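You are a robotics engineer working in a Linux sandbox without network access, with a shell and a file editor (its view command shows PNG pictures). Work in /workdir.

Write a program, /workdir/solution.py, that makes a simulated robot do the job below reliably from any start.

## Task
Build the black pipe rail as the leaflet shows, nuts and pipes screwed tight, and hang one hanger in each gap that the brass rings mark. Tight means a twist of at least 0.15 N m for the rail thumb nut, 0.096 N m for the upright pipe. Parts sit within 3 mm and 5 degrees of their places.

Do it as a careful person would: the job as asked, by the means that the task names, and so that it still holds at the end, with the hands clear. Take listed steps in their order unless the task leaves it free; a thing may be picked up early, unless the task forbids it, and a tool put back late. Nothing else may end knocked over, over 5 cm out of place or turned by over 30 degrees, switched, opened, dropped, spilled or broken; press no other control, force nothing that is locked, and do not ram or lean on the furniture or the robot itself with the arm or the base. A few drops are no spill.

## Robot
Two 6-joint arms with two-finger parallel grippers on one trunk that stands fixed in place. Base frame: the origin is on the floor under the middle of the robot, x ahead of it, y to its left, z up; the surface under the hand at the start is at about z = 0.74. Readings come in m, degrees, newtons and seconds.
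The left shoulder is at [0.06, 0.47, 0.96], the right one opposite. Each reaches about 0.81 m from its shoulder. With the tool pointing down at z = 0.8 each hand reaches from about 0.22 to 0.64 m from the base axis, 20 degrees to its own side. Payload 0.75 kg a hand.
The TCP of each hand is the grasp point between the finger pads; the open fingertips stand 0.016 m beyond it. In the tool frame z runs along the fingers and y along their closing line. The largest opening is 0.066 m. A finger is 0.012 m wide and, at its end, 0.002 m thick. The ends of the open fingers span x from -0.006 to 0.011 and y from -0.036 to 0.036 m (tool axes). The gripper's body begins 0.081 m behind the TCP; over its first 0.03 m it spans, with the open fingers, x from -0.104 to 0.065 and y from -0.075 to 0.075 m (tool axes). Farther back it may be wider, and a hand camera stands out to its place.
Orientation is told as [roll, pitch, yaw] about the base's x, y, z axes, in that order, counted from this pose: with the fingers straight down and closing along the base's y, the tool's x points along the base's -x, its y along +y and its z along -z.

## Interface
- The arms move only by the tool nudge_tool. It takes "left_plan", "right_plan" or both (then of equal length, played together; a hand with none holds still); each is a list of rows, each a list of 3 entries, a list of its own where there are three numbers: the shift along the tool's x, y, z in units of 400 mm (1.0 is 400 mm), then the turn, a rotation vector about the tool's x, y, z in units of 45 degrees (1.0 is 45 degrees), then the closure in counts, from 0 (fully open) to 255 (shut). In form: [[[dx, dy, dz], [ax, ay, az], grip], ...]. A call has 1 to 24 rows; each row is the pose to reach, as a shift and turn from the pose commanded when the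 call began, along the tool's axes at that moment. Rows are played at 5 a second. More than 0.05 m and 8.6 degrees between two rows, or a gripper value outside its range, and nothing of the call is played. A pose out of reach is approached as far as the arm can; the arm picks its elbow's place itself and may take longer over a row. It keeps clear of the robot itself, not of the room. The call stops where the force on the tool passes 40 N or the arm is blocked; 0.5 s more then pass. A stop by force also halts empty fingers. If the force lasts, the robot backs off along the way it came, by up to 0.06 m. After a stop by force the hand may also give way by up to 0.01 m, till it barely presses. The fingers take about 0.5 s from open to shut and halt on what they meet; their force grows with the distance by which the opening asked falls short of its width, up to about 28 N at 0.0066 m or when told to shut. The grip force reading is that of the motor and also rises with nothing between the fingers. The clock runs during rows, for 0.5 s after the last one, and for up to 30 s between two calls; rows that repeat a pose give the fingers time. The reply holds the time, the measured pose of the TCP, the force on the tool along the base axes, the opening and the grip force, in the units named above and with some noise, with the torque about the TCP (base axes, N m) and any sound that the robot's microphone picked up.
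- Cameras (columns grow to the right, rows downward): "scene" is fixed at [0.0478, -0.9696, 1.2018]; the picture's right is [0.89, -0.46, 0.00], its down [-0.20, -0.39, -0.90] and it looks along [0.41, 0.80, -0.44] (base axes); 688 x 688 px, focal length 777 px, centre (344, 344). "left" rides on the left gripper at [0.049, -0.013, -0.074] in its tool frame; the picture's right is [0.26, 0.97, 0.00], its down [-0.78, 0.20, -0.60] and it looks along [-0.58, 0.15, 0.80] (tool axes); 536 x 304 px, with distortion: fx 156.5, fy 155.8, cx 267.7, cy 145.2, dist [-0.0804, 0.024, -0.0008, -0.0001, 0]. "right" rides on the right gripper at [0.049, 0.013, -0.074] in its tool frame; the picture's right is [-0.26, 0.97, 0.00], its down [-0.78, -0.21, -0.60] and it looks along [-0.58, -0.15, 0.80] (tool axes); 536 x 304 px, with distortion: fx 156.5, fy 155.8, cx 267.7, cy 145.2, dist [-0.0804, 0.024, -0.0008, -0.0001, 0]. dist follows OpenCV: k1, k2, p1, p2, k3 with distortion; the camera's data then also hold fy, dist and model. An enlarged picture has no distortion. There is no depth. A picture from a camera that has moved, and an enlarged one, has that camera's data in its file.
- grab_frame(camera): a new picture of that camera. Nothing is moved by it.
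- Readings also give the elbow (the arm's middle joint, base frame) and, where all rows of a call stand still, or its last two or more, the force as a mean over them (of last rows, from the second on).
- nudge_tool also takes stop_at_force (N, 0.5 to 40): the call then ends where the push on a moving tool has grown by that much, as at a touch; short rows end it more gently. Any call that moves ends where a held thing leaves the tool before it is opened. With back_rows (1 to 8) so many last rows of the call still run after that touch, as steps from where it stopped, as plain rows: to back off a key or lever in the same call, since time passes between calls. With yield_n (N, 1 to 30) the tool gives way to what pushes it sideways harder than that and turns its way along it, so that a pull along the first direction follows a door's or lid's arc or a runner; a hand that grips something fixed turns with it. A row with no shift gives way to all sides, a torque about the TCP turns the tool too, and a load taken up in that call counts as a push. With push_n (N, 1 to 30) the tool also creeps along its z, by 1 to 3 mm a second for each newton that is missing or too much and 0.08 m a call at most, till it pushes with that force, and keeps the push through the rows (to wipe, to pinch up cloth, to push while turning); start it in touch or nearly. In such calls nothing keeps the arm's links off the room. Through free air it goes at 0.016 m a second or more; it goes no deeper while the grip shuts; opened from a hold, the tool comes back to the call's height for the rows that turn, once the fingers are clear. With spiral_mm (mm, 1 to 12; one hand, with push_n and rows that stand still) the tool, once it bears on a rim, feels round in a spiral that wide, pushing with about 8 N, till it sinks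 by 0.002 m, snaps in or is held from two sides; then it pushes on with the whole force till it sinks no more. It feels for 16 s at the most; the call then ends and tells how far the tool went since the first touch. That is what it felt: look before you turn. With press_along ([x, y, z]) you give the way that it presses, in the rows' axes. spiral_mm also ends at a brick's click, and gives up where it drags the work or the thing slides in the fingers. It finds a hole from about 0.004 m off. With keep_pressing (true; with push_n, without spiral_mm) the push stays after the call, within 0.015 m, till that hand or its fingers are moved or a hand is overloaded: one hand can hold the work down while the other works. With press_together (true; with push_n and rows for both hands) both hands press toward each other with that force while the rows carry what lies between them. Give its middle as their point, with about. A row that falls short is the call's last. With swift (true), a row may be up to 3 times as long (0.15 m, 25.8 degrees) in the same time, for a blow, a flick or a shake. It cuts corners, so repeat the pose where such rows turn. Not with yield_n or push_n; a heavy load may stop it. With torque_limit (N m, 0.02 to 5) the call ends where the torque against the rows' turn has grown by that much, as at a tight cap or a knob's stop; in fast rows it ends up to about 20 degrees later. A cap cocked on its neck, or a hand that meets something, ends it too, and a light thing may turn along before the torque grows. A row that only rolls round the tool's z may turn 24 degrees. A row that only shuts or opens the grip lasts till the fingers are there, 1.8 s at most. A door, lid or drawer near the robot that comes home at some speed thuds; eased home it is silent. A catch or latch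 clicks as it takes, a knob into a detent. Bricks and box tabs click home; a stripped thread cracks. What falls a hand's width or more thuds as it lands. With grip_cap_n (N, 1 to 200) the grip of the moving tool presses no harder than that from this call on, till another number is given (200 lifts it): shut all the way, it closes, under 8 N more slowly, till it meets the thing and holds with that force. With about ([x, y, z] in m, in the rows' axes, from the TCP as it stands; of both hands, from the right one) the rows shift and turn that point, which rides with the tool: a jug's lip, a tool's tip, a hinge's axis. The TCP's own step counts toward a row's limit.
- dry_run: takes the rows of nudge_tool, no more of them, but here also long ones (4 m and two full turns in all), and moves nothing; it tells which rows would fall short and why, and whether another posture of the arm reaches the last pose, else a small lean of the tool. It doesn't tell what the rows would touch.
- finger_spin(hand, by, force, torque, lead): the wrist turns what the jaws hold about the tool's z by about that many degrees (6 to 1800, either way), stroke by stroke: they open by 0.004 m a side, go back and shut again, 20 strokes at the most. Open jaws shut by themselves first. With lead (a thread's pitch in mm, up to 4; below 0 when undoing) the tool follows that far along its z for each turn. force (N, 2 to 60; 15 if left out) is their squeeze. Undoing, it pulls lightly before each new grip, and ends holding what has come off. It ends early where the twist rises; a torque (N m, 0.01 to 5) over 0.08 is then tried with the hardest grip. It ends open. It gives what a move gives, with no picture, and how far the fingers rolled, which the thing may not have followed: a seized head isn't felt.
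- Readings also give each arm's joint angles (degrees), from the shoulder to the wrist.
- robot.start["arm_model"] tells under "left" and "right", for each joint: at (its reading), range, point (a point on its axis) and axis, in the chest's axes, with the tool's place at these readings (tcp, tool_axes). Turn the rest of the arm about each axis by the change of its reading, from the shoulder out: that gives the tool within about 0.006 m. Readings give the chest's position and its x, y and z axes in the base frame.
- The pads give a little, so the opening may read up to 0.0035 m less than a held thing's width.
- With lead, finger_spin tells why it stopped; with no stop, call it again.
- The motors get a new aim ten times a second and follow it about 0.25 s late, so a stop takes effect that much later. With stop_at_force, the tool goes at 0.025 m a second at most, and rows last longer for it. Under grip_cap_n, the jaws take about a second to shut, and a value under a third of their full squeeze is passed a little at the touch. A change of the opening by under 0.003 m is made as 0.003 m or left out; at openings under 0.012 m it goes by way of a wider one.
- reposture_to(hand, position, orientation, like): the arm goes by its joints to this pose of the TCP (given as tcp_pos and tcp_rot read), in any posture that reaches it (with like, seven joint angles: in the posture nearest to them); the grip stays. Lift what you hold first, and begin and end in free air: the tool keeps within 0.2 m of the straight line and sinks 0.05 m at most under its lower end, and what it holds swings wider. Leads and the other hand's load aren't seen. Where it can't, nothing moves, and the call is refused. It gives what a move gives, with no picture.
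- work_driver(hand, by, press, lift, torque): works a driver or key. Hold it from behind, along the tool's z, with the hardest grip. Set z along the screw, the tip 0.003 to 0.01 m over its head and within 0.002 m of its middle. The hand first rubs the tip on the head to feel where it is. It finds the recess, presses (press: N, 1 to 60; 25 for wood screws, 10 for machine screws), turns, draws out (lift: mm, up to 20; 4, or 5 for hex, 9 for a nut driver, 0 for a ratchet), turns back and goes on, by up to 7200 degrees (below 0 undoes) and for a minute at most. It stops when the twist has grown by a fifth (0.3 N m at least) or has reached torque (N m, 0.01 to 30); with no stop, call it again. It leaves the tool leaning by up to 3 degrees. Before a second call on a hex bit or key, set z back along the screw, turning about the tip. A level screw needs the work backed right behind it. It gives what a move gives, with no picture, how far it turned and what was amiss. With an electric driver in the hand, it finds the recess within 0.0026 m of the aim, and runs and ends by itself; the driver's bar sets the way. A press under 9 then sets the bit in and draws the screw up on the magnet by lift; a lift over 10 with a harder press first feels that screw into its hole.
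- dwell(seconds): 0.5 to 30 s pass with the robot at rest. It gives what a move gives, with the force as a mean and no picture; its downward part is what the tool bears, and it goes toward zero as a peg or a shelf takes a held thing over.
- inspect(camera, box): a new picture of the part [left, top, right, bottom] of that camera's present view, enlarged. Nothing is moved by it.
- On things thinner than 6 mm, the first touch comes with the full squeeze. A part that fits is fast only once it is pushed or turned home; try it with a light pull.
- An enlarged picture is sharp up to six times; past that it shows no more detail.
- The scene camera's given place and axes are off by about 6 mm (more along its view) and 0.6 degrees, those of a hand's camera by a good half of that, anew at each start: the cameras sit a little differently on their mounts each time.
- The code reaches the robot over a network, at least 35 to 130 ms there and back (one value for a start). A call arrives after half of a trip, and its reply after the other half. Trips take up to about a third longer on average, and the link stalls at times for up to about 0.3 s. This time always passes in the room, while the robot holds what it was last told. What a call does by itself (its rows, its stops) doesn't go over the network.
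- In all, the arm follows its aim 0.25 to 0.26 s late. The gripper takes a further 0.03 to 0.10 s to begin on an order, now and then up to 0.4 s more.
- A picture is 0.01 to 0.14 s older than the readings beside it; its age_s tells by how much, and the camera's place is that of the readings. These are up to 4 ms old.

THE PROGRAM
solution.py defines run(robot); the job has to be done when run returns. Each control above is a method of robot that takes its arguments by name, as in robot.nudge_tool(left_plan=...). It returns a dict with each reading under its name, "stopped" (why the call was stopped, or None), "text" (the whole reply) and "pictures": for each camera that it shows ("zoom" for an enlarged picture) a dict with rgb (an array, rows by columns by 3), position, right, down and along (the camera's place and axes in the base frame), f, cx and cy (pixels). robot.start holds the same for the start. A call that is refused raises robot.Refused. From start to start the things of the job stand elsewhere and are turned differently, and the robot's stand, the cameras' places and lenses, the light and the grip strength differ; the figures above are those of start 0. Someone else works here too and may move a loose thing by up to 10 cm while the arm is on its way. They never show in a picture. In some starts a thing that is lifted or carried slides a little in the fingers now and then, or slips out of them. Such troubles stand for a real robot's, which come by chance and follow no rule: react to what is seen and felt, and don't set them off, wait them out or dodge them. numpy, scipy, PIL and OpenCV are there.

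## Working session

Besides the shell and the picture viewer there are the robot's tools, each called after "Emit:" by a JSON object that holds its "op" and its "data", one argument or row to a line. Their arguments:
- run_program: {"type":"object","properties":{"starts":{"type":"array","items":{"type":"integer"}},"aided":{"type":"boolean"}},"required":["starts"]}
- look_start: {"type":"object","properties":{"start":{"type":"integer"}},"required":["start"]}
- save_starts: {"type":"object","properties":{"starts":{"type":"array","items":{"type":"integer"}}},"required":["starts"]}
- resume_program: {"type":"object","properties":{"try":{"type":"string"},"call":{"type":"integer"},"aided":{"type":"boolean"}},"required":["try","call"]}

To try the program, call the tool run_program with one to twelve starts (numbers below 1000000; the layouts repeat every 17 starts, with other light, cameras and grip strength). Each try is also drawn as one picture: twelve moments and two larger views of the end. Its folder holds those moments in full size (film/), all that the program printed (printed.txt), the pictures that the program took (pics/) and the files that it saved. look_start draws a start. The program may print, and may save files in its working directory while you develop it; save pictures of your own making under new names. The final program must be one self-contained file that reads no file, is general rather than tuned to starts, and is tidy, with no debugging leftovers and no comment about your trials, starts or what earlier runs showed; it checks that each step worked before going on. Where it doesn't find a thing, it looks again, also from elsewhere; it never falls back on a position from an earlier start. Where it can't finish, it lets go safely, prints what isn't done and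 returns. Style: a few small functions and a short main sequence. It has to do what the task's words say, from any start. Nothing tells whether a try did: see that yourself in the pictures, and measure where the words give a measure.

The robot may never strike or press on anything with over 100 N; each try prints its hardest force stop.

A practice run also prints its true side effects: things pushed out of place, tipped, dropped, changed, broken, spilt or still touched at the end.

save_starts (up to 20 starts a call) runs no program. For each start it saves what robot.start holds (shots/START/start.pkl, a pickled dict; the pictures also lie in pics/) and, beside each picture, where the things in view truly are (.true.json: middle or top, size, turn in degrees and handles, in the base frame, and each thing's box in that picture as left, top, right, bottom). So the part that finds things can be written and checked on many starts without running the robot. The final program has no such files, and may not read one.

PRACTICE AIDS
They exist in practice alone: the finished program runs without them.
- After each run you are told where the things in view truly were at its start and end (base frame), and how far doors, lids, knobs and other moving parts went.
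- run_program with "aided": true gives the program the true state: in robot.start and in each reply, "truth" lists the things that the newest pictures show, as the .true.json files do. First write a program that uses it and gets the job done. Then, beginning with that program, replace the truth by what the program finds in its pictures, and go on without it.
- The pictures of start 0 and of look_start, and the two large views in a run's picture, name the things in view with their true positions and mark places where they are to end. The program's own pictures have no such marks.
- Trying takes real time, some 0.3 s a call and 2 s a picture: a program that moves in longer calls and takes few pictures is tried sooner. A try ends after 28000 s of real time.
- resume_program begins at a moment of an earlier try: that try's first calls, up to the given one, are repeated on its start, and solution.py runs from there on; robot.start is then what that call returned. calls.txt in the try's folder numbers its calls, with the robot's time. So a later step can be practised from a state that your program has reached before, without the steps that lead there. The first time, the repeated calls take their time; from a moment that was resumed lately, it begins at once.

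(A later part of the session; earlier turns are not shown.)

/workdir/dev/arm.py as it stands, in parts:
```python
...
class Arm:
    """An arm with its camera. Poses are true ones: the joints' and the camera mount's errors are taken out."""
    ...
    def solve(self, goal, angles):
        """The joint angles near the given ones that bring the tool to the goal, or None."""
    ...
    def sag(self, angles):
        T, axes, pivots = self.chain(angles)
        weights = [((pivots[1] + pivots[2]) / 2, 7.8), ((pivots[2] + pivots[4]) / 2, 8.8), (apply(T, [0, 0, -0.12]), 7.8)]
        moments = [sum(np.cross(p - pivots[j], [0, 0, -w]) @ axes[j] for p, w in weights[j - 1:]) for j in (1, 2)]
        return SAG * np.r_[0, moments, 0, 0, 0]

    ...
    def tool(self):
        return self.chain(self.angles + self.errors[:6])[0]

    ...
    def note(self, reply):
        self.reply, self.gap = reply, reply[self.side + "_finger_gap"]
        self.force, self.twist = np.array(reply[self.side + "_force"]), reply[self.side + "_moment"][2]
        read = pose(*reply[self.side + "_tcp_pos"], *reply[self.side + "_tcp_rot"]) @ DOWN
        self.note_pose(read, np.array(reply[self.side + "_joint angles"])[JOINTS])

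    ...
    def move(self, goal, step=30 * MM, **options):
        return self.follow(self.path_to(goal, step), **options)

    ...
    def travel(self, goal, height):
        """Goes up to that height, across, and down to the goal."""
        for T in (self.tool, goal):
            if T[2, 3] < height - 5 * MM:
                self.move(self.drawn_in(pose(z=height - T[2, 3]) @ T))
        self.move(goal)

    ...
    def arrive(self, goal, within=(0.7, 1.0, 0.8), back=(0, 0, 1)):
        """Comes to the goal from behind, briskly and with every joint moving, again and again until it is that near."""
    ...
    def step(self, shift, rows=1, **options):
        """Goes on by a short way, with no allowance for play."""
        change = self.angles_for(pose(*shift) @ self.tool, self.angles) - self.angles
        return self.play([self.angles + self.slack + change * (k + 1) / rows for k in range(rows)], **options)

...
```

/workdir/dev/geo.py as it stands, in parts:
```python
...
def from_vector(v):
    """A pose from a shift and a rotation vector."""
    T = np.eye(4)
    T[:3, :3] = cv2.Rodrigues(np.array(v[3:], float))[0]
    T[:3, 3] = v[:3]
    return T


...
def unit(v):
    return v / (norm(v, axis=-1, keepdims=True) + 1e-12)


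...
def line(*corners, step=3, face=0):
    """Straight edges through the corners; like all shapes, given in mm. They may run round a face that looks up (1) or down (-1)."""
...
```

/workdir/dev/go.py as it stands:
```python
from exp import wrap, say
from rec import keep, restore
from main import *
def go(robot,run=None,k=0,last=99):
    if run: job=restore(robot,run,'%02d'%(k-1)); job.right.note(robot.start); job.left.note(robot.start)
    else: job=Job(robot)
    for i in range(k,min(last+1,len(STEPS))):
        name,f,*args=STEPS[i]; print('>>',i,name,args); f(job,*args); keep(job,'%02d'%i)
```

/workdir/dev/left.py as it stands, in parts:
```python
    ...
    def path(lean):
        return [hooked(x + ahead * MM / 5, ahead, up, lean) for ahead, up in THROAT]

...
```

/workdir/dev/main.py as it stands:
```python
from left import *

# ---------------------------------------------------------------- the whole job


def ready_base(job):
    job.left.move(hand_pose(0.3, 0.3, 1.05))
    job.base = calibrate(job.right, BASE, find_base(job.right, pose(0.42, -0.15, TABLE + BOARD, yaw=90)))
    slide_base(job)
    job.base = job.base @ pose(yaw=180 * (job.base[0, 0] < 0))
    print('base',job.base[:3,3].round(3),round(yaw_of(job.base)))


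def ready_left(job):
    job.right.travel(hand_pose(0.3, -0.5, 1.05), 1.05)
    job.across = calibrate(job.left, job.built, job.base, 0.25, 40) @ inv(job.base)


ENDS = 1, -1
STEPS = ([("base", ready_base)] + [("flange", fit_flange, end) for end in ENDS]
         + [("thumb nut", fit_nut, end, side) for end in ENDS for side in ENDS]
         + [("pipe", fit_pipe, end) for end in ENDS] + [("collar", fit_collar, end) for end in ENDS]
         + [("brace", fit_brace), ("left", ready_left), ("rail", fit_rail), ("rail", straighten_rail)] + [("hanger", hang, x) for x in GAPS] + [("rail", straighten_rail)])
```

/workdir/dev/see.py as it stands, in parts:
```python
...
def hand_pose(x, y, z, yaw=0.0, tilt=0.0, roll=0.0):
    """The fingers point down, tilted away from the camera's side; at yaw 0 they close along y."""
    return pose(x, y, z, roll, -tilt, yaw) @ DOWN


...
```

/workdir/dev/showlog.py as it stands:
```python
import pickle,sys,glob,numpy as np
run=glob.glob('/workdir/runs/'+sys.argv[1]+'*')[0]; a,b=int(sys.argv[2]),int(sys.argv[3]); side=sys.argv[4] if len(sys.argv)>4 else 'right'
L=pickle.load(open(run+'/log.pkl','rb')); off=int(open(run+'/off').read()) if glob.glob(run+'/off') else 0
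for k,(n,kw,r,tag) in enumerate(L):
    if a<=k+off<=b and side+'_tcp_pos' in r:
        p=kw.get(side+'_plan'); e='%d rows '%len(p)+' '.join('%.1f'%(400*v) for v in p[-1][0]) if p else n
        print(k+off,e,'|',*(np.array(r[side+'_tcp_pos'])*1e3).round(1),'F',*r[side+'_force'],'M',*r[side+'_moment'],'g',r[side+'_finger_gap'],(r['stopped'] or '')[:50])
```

```bash
cd /workdir
cat > dev/t35.py <<'E'
from arm import *
import pickle,sys
class Fake: pass
def load(run,side='right'):
    L=pickle.load(open(f'/workdir/runs/{run}/log.pkl','rb')); r=Fake(); r.start=L[0][2]; a=Arm(r,side)
    C=a.tool.copy(); out=[]
    for k,(n,kw,e,t) in enumerate(L[1:],1):
        if side+'_tcp_pos' not in e: continue
        a.note(e)
        if side+'_plan' in kw:
            row=kw[side+'_plan'][-1]; C=C@from_vector(np.r_[np.array(row[0])*.4,np.array(row[1])*45*DEG])
            if 'commanded pose is now' in e['text']: C=a.tool.copy()
        q=a.solve(C,a.angles)
        out.append((k,n,kw,e,a.angles.copy(),None if q is None else q-a.angles,a.sag(a.angles)))
    return a,out
if __name__=='__main__':
    a,out=load(sys.argv[1])
    for k,n,kw,e,q,d,s in out[int(sys.argv[2]):int(sys.argv[3])]:
        print(k,n[:5],len(kw.get('right_plan',[])),'%.1f'%e['time'],q.round(1),'cmd-q+sag',(d+s).round(2),'sag',s[1:3].round(2))
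E
cd dev; python t35.py 039_start136 0 70 | awk 'NR<3||NR%1==0' | cut -c1-140 | sed -n '1,3p;8,20p;24,36p;44,56p'
```

```text
1 nudge 0 2.8 [15.1  3.4 93.1 -0.2 84.8 15. ] cmd-q+sag [ 0.01  0.97  0.6   0.1  -0.03  0.  ] sag [0.99 0.58]
2 nudge 8 5.0 [36.5 35.3 55.   0.2 90.2 36.2] cmd-q+sag [ 0.02  1.34  0.83  0.43 -0.6   0.3 ] sag [1.56 0.58]
3 nudge 1 5.8 [36.5 35.5 58.   0.1 86.3 36.3] cmd-q+sag [-0.16  1.36  1.73  0.28 -0.71  0.35] sag [1.56 0.58]
8 nudge 5 13.9 [  36.6   35.8   58.5   -0.    85.9 -148.6] cmd-q+sag [-0.39  1.33  1.29  0.51 -0.33 -0.01] sag [1.56 0.58]
9 nudge 5 15.5 [  36.5   35.7   59.3   -0.2   85.5 -148.7] cmd-q+sag [-0.35  1.22  0.5   0.65  0.16  0.08] sag [1.56 0.58]
10 nudge 5 17.1 [  36.5   35.5   57.9    0.2   86.3 -148.7] cmd-q+sag [-0.43  1.34  1.5   0.36 -0.39  0.03] sag [1.56 0.59]
11 nudge 5 18.9 [  36.5   35.5   58.3   -0.    86.1 -148.8] cmd-q+sag [-0.47  1.25  1.29  0.48 -0.23  0.07] sag [1.56 0.58]
12 nudge 5 20.4 [  36.4   35.4   58.    -0.    86.5 -148.9] cmd-q+sag [-0.4   1.31  1.68  0.48 -0.68  0.18] sag [1.56 0.58]
13 nudge 5 22.1 [  36.4   35.5   57.8   -0.2   86.4 -149. ] cmd-q+sag [-0.38  1.22  2.02  0.64 -0.67  0.33] sag [1.56 0.59]
14 nudge 5 23.6 [ 3.650e+01  3.550e+01  5.850e+01 -1.000e-01  8.610e+01 -1.489e+02] cmd-q+sag [-0.46  1.22  1.57  0.58 -0.52  0.34] sag [1.5
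15 nudge 5 25.2 [ 3.63e+01  3.55e+01  5.82e+01 -1.00e-01  8.64e+01 -1.49e+02] cmd-q+sag [-0.33  1.21  1.85  0.59 -0.83  0.45] sag [1.56 0.58
16 nudge 5 26.8 [ 3.650e+01  3.520e+01  5.890e+01 -1.000e-01  8.590e+01 -1.488e+02] cmd-q+sag [-0.44  1.45  1.26  0.66 -0.46  0.36] sag [1.5
17 nudge 5 28.6 [ 3.620e+01  3.550e+01  5.860e+01  1.000e-01  8.580e+01 -1.487e+02] cmd-q+sag [-0.23  1.23  1.36  0.52 -0.26  0.23] sag [1.5
18 dwell 0 33.2 [ 3.620e+01  3.540e+01  5.910e+01  1.000e-01  8.540e+01 -1.486e+02] cmd-q+sag [-0.21  1.29  0.85  0.52  0.19  0.15] sag [1.5
19 nudge 12 36.2 [  36.2   35.5   59.    -0.    85.8 -147.9] cmd-q+sag [-0.22  1.19  1.    0.62 -0.27 -0.57] sag [1.56 0.58]
20 nudge 12 39.1 [  36.2   35.5   59.1    0.2   85.9 -147.8] cmd-q+sag [-0.2   1.23  0.87  0.37 -0.38 -0.63] sag [1.56 0.58]
24 nudge 7 48.5 [36.2 35.6 58.9  0.2 86.2  0.9] cmd-q+sag [-0.15  1.12  1.02  0.37 -0.64  0.62] sag [1.56 0.58]
25 nudge 7 50.7 [ 36.2  35.5  59.2   0.2  85.8 151.2] cmd-q+sag [-0.17  1.18  0.8   0.4  -0.24  0.29] sag [1.56 0.58]
26 nudge 14 54.3 [ 3.62e+01  3.55e+01  5.91e+01  1.00e-01  8.57e+01 -1.48e+02] cmd-q+sag [-0.14  1.19  0.86  0.48 -0.16 -0.48] sag [1.56 0.5
27 nudge 1 55.1 [  36.2   35.4   55.7    0.2   90.1 -148.1] cmd-q+sag [-0.22  0.25 -0.03  0.4  -0.04 -0.27] sag [1.56 0.58]
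28 nudge 24 60.5 [36.2 35.3 54.2  0.1 90.2  4.5] cmd-q+sag [ 0.09  0.27  0.85  0.36 -0.66  0.12] sag [1.56 0.59]
29 nudge 5 62.1 [36.4 35.2 54.6 -0.1 89.4 36.4] cmd-q+sag [ 0.14  0.31  0.54  0.46 -0.12  0.07] sag [1.56 0.59]
30 nudge 1 62.9 [36.3 35.4 58.1  0.1 86.  36.4] cmd-q+sag [ 0.25  1.77  1.11  0.53 -0.26 -0.17] sag [1.56 0.59]
31 nudge 9 65.3 [  36.4   35.7   58.3    0.2   85.9 -149.5] cmd-q+sag [ 0.16  1.41  0.9   0.45 -0.16 -0.65] sag [1.56 0.58]
32 nudge 2 66.3 [  37.5   36.5   62.1    0.9   81.9 -148.8] cmd-q+sag [ 0.12  1.98  1.06  0.64 -0.23  0.06] sag [1.57 0.58]
33 nudge 5 67.9 [ 3.640e+01  3.620e+01  5.800e+01 -1.000e-01  8.670e+01 -1.498e+02] cmd-q+sag [-0.13 -0.26  0.97  0.37 -0.69 -0.23] sag [1.5
34 nudge 5 69.5 [  36.6   34.9   59.3    0.    85.5 -149.5] cmd-q+sag [-0.34  0.27  0.08  0.31 -0.07 -0.24] sag [1.55 0.58]
35 nudge 5 71.1 [  36.5   34.9   58.3    0.2   86.1 -149.2] cmd-q+sag [-0.3   0.5   0.64  0.12 -0.4  -0.59] sag [1.55 0.59]
36 nudge 5 72.7 [  36.5   35.3   59.    -0.2   85.5 -149.7] cmd-q+sag [-0.36  0.32 -0.02  0.44  0.2  -0.19] sag [1.56 0.58]
44 nudge 14 94.0 [  36.3   35.    57.8   -0.2   86.1 -149. ] cmd-q+sag [-0.14  0.65  0.85  0.44 -0.18 -0.88] sag [1.56 0.59]
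45 nudge 7 96.0 [36.3 35.  58.   0.  86.4 -0.5] cmd-q+sag [-0.16  0.71  0.72  0.29 -0.47  0.61] sag [1.56 0.59]
46 nudge 7 97.9 [ 36.3  35.   57.9  -0.   86.2 149.6] cmd-q+sag [-0.17  0.72  0.78  0.3  -0.21  0.59] sag [1.56 0.59]
47 nudge 14 101.3 [ 3.630e+01  3.500e+01  5.780e+01 -1.000e-01  8.640e+01 -1.491e+02] cmd-q+sag [-0.14  0.69  0.86  0.42 -0.46 -0.78] sag [1
48 nudge 1 102.1 [  36.3   34.6   55.5   -0.2   89.  -149.6] cmd-q+sag [-0.18  0.06  0.37  0.48 -0.39 -0.29] sag [1.55 0.59]
49 nudge 24 107.5 [ 41.3  -3.5 110.9   0.   71.6   8.8] cmd-q+sag [-0.04  0.22  0.8   0.61  0.05  0.03] sag [0.83 0.56]
50 nudge 5 109.1 [ 43.7 -10.7 118.4  -0.   71.5  43.7] cmd-q+sag [-0.16  0.26  1.14  0.69 -0.37 -0.22] sag [0.67 0.56]
51 nudge 1 109.9 [ 4.360e+01 -8.800e+00  1.215e+02  1.000e-01  6.760e+01  4.380e+01] cmd-q+sag [-0.42  1.21  1.15  0.63 -0.63 -0.79] sag [0.
52 nudge 9 112.5 [  43.5   -8.6  122.     0.4   66.9 -150.5] cmd-q+sag [-0.24  1.02  0.66  0.36  0.08 -0.25] sag [0.69 0.54]
53 nudge 2 113.5 [  44.6  -11.6  119.     0.7   71.6 -151.1] cmd-q+sag [-0.16  0.34 -0.28  0.79  0.41 -0.84] sag [0.66 0.56]
54 nudge 5 115.1 [ 4.360e+01 -9.000e+00  1.211e+02  1.000e-01  6.750e+01 -1.505e+02] cmd-q+sag [-0.38  1.31  0.74  0.34 -0.16  0.02] sag [0.
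55 nudge 5 116.9 [  43.6   -8.9  121.7   -0.2   67.1 -150.1] cmd-q+sag [-0.33  1.38  0.54  0.49  0.01 -0.09] sag [0.69 0.54]
56 nudge 5 118.5 [  43.5   -8.9  121.3    0.    67.4 -150.5] cmd-q+sag [-0.22  1.42  0.82  0.38 -0.18  0.22] sag [0.69 0.54]
```

```bash
cd /workdir; cat > solution.py <<'E'
import sys; sys.path.insert(0,'/workdir/dev')
from go import *
@wrap
def run(robot):
    job=Job(robot); a=job.right; job.left.move(hand_pose(.3,.3,1.05)); rec=[]
    for x,y,z in (.46,-.16,.82),(.27,-.27,.84):
        G=hand_pose(x,y,.95); a.travel(G,.97); G=hand_pose(x,y,z+.03); a.arrive(G,(3,3,3)); C=np.zeros(3)
        r=unit(np.r_[x-.06,y+.47,0]); B=np.array([r,np.cross([0,0,1],r),[0,0,1]]); rec.append([])
        def wait(n):
            for k in range(n):
                rec[-1].append((a.reply['time'],*(B@(a.tool-G)[:3,3]*1e3),*(C*1e3),*a.angles)); a.note(robot.dwell(seconds=.5))
        wait(12)
        for ax in (2,0,1):
            for s in (1,1,1,1,-1,-1,-1,-1,-1,-1,1,1):
                a.step(B[ax]*s*.002); C[ax]+=s*.002; wait(4)
    pickle.dump(rec,open('rec.pkl','wb')); print('ok')
import pickle
E
```

```text
(no output)
```

Emit:
{"op": "run_program", "data": {
  "starts": [136]
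}}

```text
start 136: the program ran to its end; ended at 409 s after 395 calls; force stops 0; side effects: none; picture: runs/040_start136/film.png
truly, at the start (base frame, m): oak base middle [0.408, -0.157, 0.761], turned -91.0 degrees; pipe flange middle [0.372, -0.4, 0.752], turned -90.0 degrees; brass collar middle [0.436, -0.395, 0.754], turned 93.0 degrees; pipe flange middle [0.372, -0.492, 0.752], turned -90.0 degrees; brass collar middle [0.47, -0.459, 0.754], turned -47.0 degrees; oak brace middle [0.42, -0.564, 0.763], turned 0.0 degrees; top rail middle [0.38, 0.282, 0.763], turned 164.0 degrees; small hanger middle [0.298, 0.15, 0.796], turned -4.0 degrees; small hanger middle [0.332, 0.148, 0.796], turned -4.0 degrees; small hanger middle [0.366, 0.146, 0.796], turned -4.0 degrees; small hanger middle [0.4, 0.143, 0.796], turned -4.0 degrees; small hanger middle [0.434, 0.141, 0.796], turned -4.0 degrees; small hanger middle [0.468, 0.138, 0.796], turned -4.0 degrees; rail thumb nut middle [0.295, -0.381, 0.754], turned -90.0 degrees; rail thumb nut middle [0.275, -0.273, 0.75], turned 144.0 degrees; upright pipe middle [0.535, -0.4, 0.819], turned -90.0 degrees
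truly, at the end (base frame, m): oak base middle [0.408, -0.157, 0.761], turned -91.0 degrees; pipe flange middle [0.372, -0.4, 0.752], turned -90.0 degrees; brass collar middle [0.436, -0.395, 0.754], turned 93.0 degrees; pipe flange middle [0.372, -0.492, 0.752], turned -90.0 degrees; brass collar middle [0.47, -0.459, 0.754], turned -47.0 degrees; oak brace middle [0.42, -0.564, 0.763], turned 0.0 degrees; top rail middle [0.38, 0.282, 0.763], turned 164.0 degrees; small hanger middle [0.298, 0.15, 0.796], turned -4.0 degrees; small hanger middle [0.332, 0.148, 0.796], turned -4.0 degrees; small hanger middle [0.366, 0.146, 0.796], turned -4.0 degrees; small hanger middle [0.4, 0.143, 0.796], turned -4.0 degrees; small hanger middle [0.434, 0.141, 0.796], turned -4.0 degrees; small hanger middle [0.468, 0.138, 0.796], turned -4.0 degrees; rail thumb nut middle [0.295, -0.381, 0.754], turned -90.0 degrees; rail thumb nut middle [0.275, -0.273, 0.75], turned 144.0 degrees; upright pipe middle [0.535, -0.4, 0.819], turned -90.0 degrees
ok
```

```bash
cd /workdir; python -c "import matplotlib" ; cat > dev/plot.py <<'E'
import numpy as np,cv2
def plot(panels,W=1400,H=220):
    ims=[]; cols=[(0,0,255),(0,160,0),(255,0,0),(120,120,255),(120,220,120),(255,160,120)]
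    for t,Y,lim,name in panels:
        im=np.full((H,W,3),255,np.uint8); X=(t-t[0])/(t[-1]-t[0])*(W-1)
        for g in np.arange(-lim[0],lim[0]+1e-9,lim[1]): y=int(H/2-g/lim[0]*H/2); cv2.line(im,(0,y),(W,y),(0,0,0) if abs(g)<1e-9 else (225,225,225))
        for y,c in zip(Y.T,cols): cv2.polylines(im,[np.c_[X,H/2-y/lim[0]*H/2].astype(np.int32)],False,c,1,cv2.LINE_AA)
        cv2.putText(im,name+' grid %g T=%.0f'%(lim[1],t[-1]-t[0]),(5,14),0,.5,(0,0,0)); cv2.line(im,(0,H-1),(W,H-1),(0,0,0),2); ims.append(im)
    cv2.imwrite('/workdir/tmp/a.png',np.vstack(ims))
E
cd dev; python - <<'E'
import pickle,glob,numpy as np
from plot import plot
rec=pickle.load(open(glob.glob('../runs/040*/rec.pkl')[0],'rb')); P=[]
for r in rec:
    r=np.array(r); P+=[(r[:,0],r[:,1:7],(10,2),'radial(red) tang(green) z(blue); pale=command'),(r[:,0],r[:,7:12]-r[11,7:12],(2,.5),'J1 red J2 green J3 blue J4 J5 pale')]
plot(P)
E
```

```text
Traceback (most recent call last):
  File "<string>", line 1, in <module>
    import matplotlib
ModuleNotFoundError: No module named 'matplotlib'
```

View /workdir/tmp/a.png

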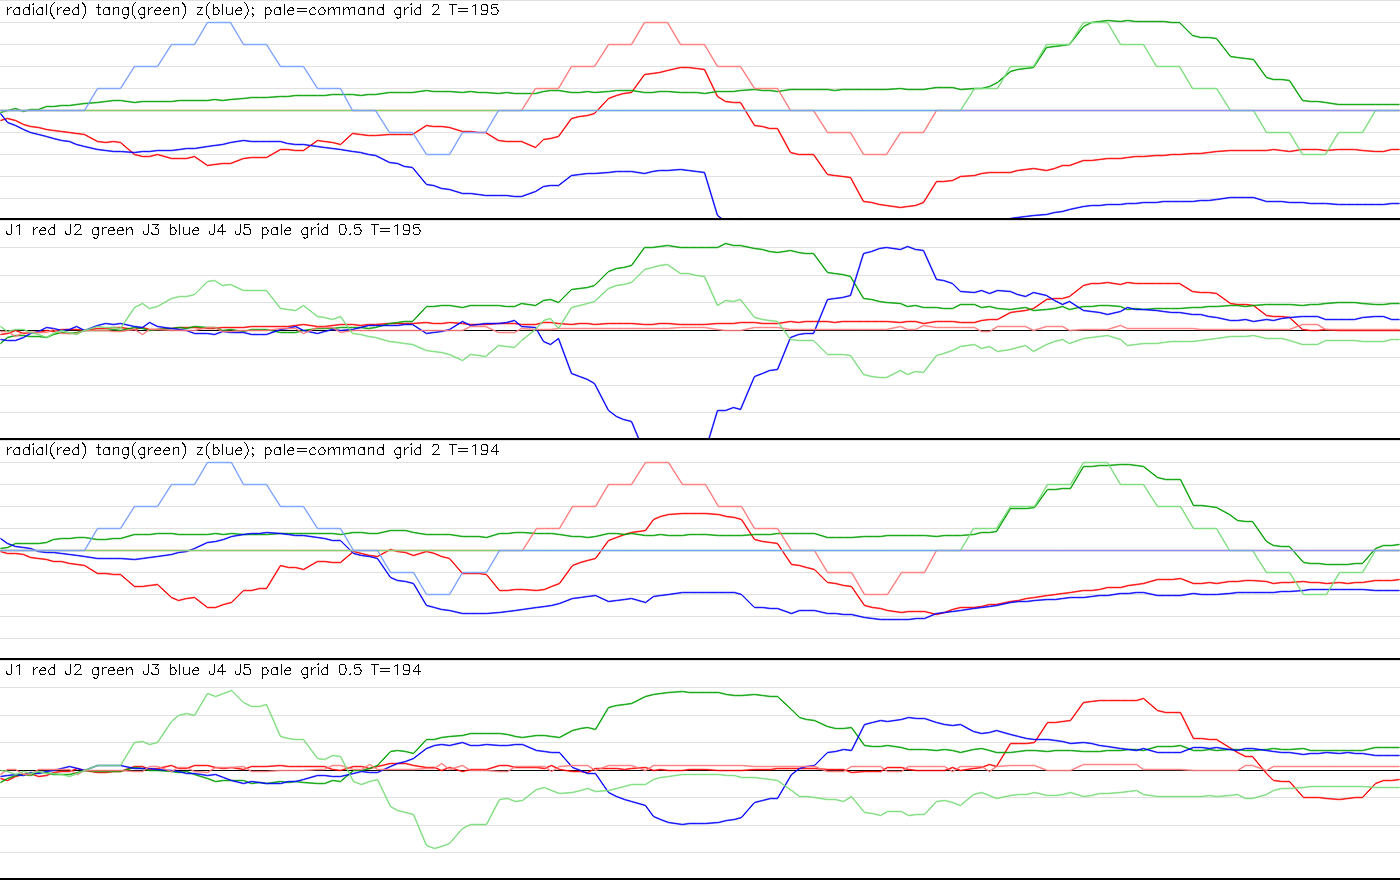

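```bash
cd /workdir; ls runs/038_start137/film | tr '\n' ' '; python - <<'E'
import cv2,glob,numpy as np
ims=[]
for s in (137,142):
    im=cv2.imread(f'runs/038_start{s}/film.png'); print(im.shape)
    h=im.shape[0]; ims.append(im[int(h*.5):])
im=np.vstack(ims); s=1400/im.shape[1]; cv2.imwrite('tmp/a.png',cv2.resize(im,None,fx=s,fy=s,interpolation=cv2.INTER_AREA))
E
```

```text
00_0s.png 01_42s.png 02_88s.png 03_132s.png 04_212s.png 05_293s.png 06_460s.png 07_636s.png 08_785s.png 09_921s.png 10_1136s.png 11_1326s.png (1000, 1280, 3)
(1000, 1280, 3)
```

View /workdir/tmp/a.png

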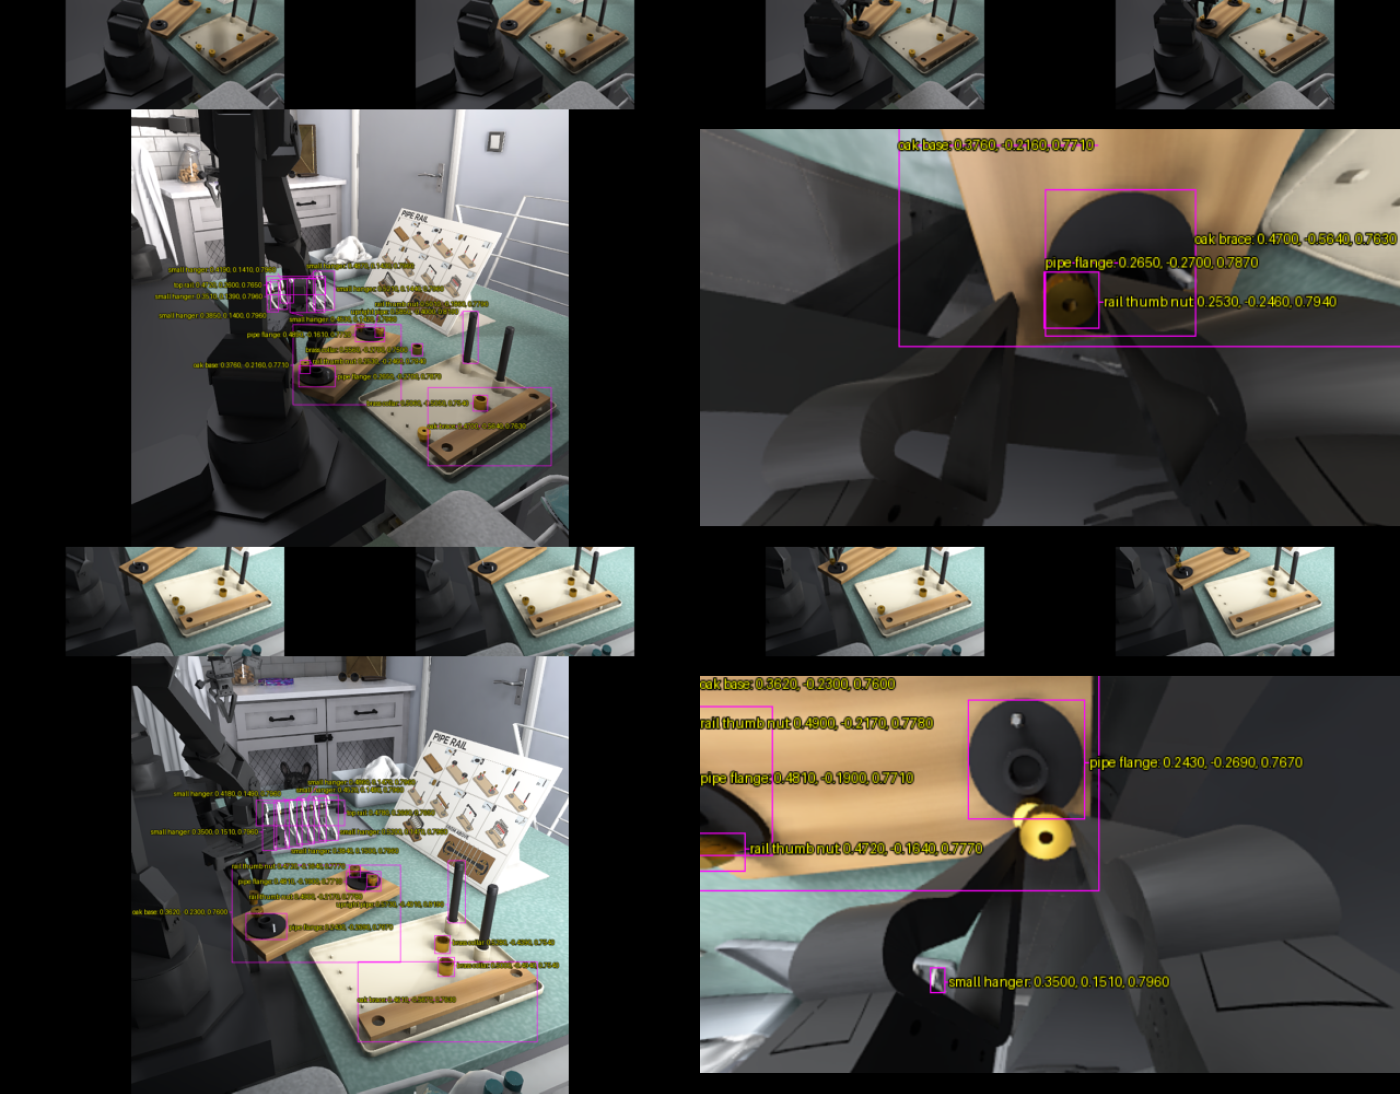

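```bash
cd /workdir
tail -12 runs/038_start136/fits.txt >/dev/null; awk '$1>285&&$1<315' runs/038_start136/fits.txt; awk '$1>415&&$1<450' runs/038_start138/fits.txt; python dev/showlog.py 038_start136 303 312 | cut -c1-130;  python dev/showlog.py 038_start138 436 446 | cut -c1-130
```

```text
288 200 [ 369.6 -494.   743.8] 0.77
299 200 [ 219.3 -220.4  808.8] 0.75
300 408 [ 385.  -195.5  760.4] 0.75
309 200 [ 270.4 -242.5  775.7] 0.28
313 200 [ 269.8 -240.1  761.9] 0.25
426 200 [ 455.7 -135.5  806.2] 0.66
427 208 [ 393.6 -205.7  759.9] 0.88
440 200 [ 507.8 -154.3  771.7] 0.64
447 200 [ 507.9 -154.4  764.1] 0.32
303 5 rows 1.4 2.7 1.4 | 268.8 -236.9 807.8 F -0.4 2.0 5.3 M -0.16 0.03 -0.11 g 0.0271 
304 5 rows 0.7 0.4 0.5 | 268.8 -239.0 806.8 F 1.0 2.3 4.3 M -0.16 0.05 -0.09 g 0.0269 
305 1 rows 0.0 0.1 3.0 | 268.7 -237.7 804.7 F -1.0 1.7 7.7 M -0.18 0.08 -0.04 g 0.0269 
306 1 rows 0.1 0.1 3.0 | 268.2 -236.5 802.6 F -0.9 2.8 8.1 M -0.17 0.08 -0.09 g 0.0269 
307 1 rows 0.1 0.1 3.0 | 268.2 -235.7 800.8 F -3.2 2.4 12.4 M -0.09 0.14 -0.14 g 0.0269 
308 dwell | 268.3 -235.7 800.8 F -2.7 2.3 13.0 M -0.15 0.17 -0.15 g 0.0269 
310 2 rows 0.0 -0.0 0.0 | 268.7 -235.1 800.8 F 0.8 0.7 0.7 M -0.06 0.07 -0.05 g 0.0449 
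311 4 rows -3.5 -6.8 -54.4 | 268.0 -239.1 841.3 F -0.9 0.4 -6.5 M 0.07 -0.02 0.04 g 0.0449 
312 dwell | 268.2 -239.0 841.6 F -0.5 0.0 -5.4 M 0.12 -0.02 0.05 g 0.0449 
436 1 rows -0.0 0.0 3.0 | 508.9 -155.8 806.5 F -0.5 0.9 3.6 M -0.06 0.16 0.01 g 0.0272 
437 1 rows -0.0 0.0 3.0 | 509.4 -156.8 804.3 F 0.5 -0.4 4.5 M -0.08 0.16 0.0 g 0.0272 
438 1 rows -0.0 0.0 2.8 | 509.3 -157.0 799.4 F 1.2 0.2 1.3 M -0.12 0.08 -0.02 g 0.0272 
439 dwell | 509.3 -157.1 798.9 F 0.2 1.2 1.3 M -0.07 0.03 -0.03 g 0.0272 
441 1 rows -0.0 0.0 3.0 | 509.6 -157.1 798.6 F 1.9 0.6 5.7 M -0.12 0.13 -0.03 g 0.0272 
442 1 rows -0.0 0.0 3.0 | 509.7 -157.1 798.5 F -0.6 0.3 7.8 M -0.13 0.21 -0.02 g 0.0272 
443 1 rows -0.0 0.0 3.0 | 509.7 -157.0 798.4 F -1.9 -0.4 11.3 M -0.18 0.3 0.0 g 0.0272 
444 2 rows 0.0 -0.0 0.0 | 510.1 -156.8 798.4 F 2.9 2.3 0.0 M -0.07 0.06 -0.03 g 0.0452 
445 4 rows 0.0 -3.7 -60.3 | 508.4 -158.2 832.3 F 0.5 0.7 -4.5 M 0.07 -0.11 -0.07 g 0.0452 
446 dwell | 508.5 -158.3 832.8 F 2.3 0.7 -5.0 M 0.05 -0.1 -0.04 g 0.0452 
```

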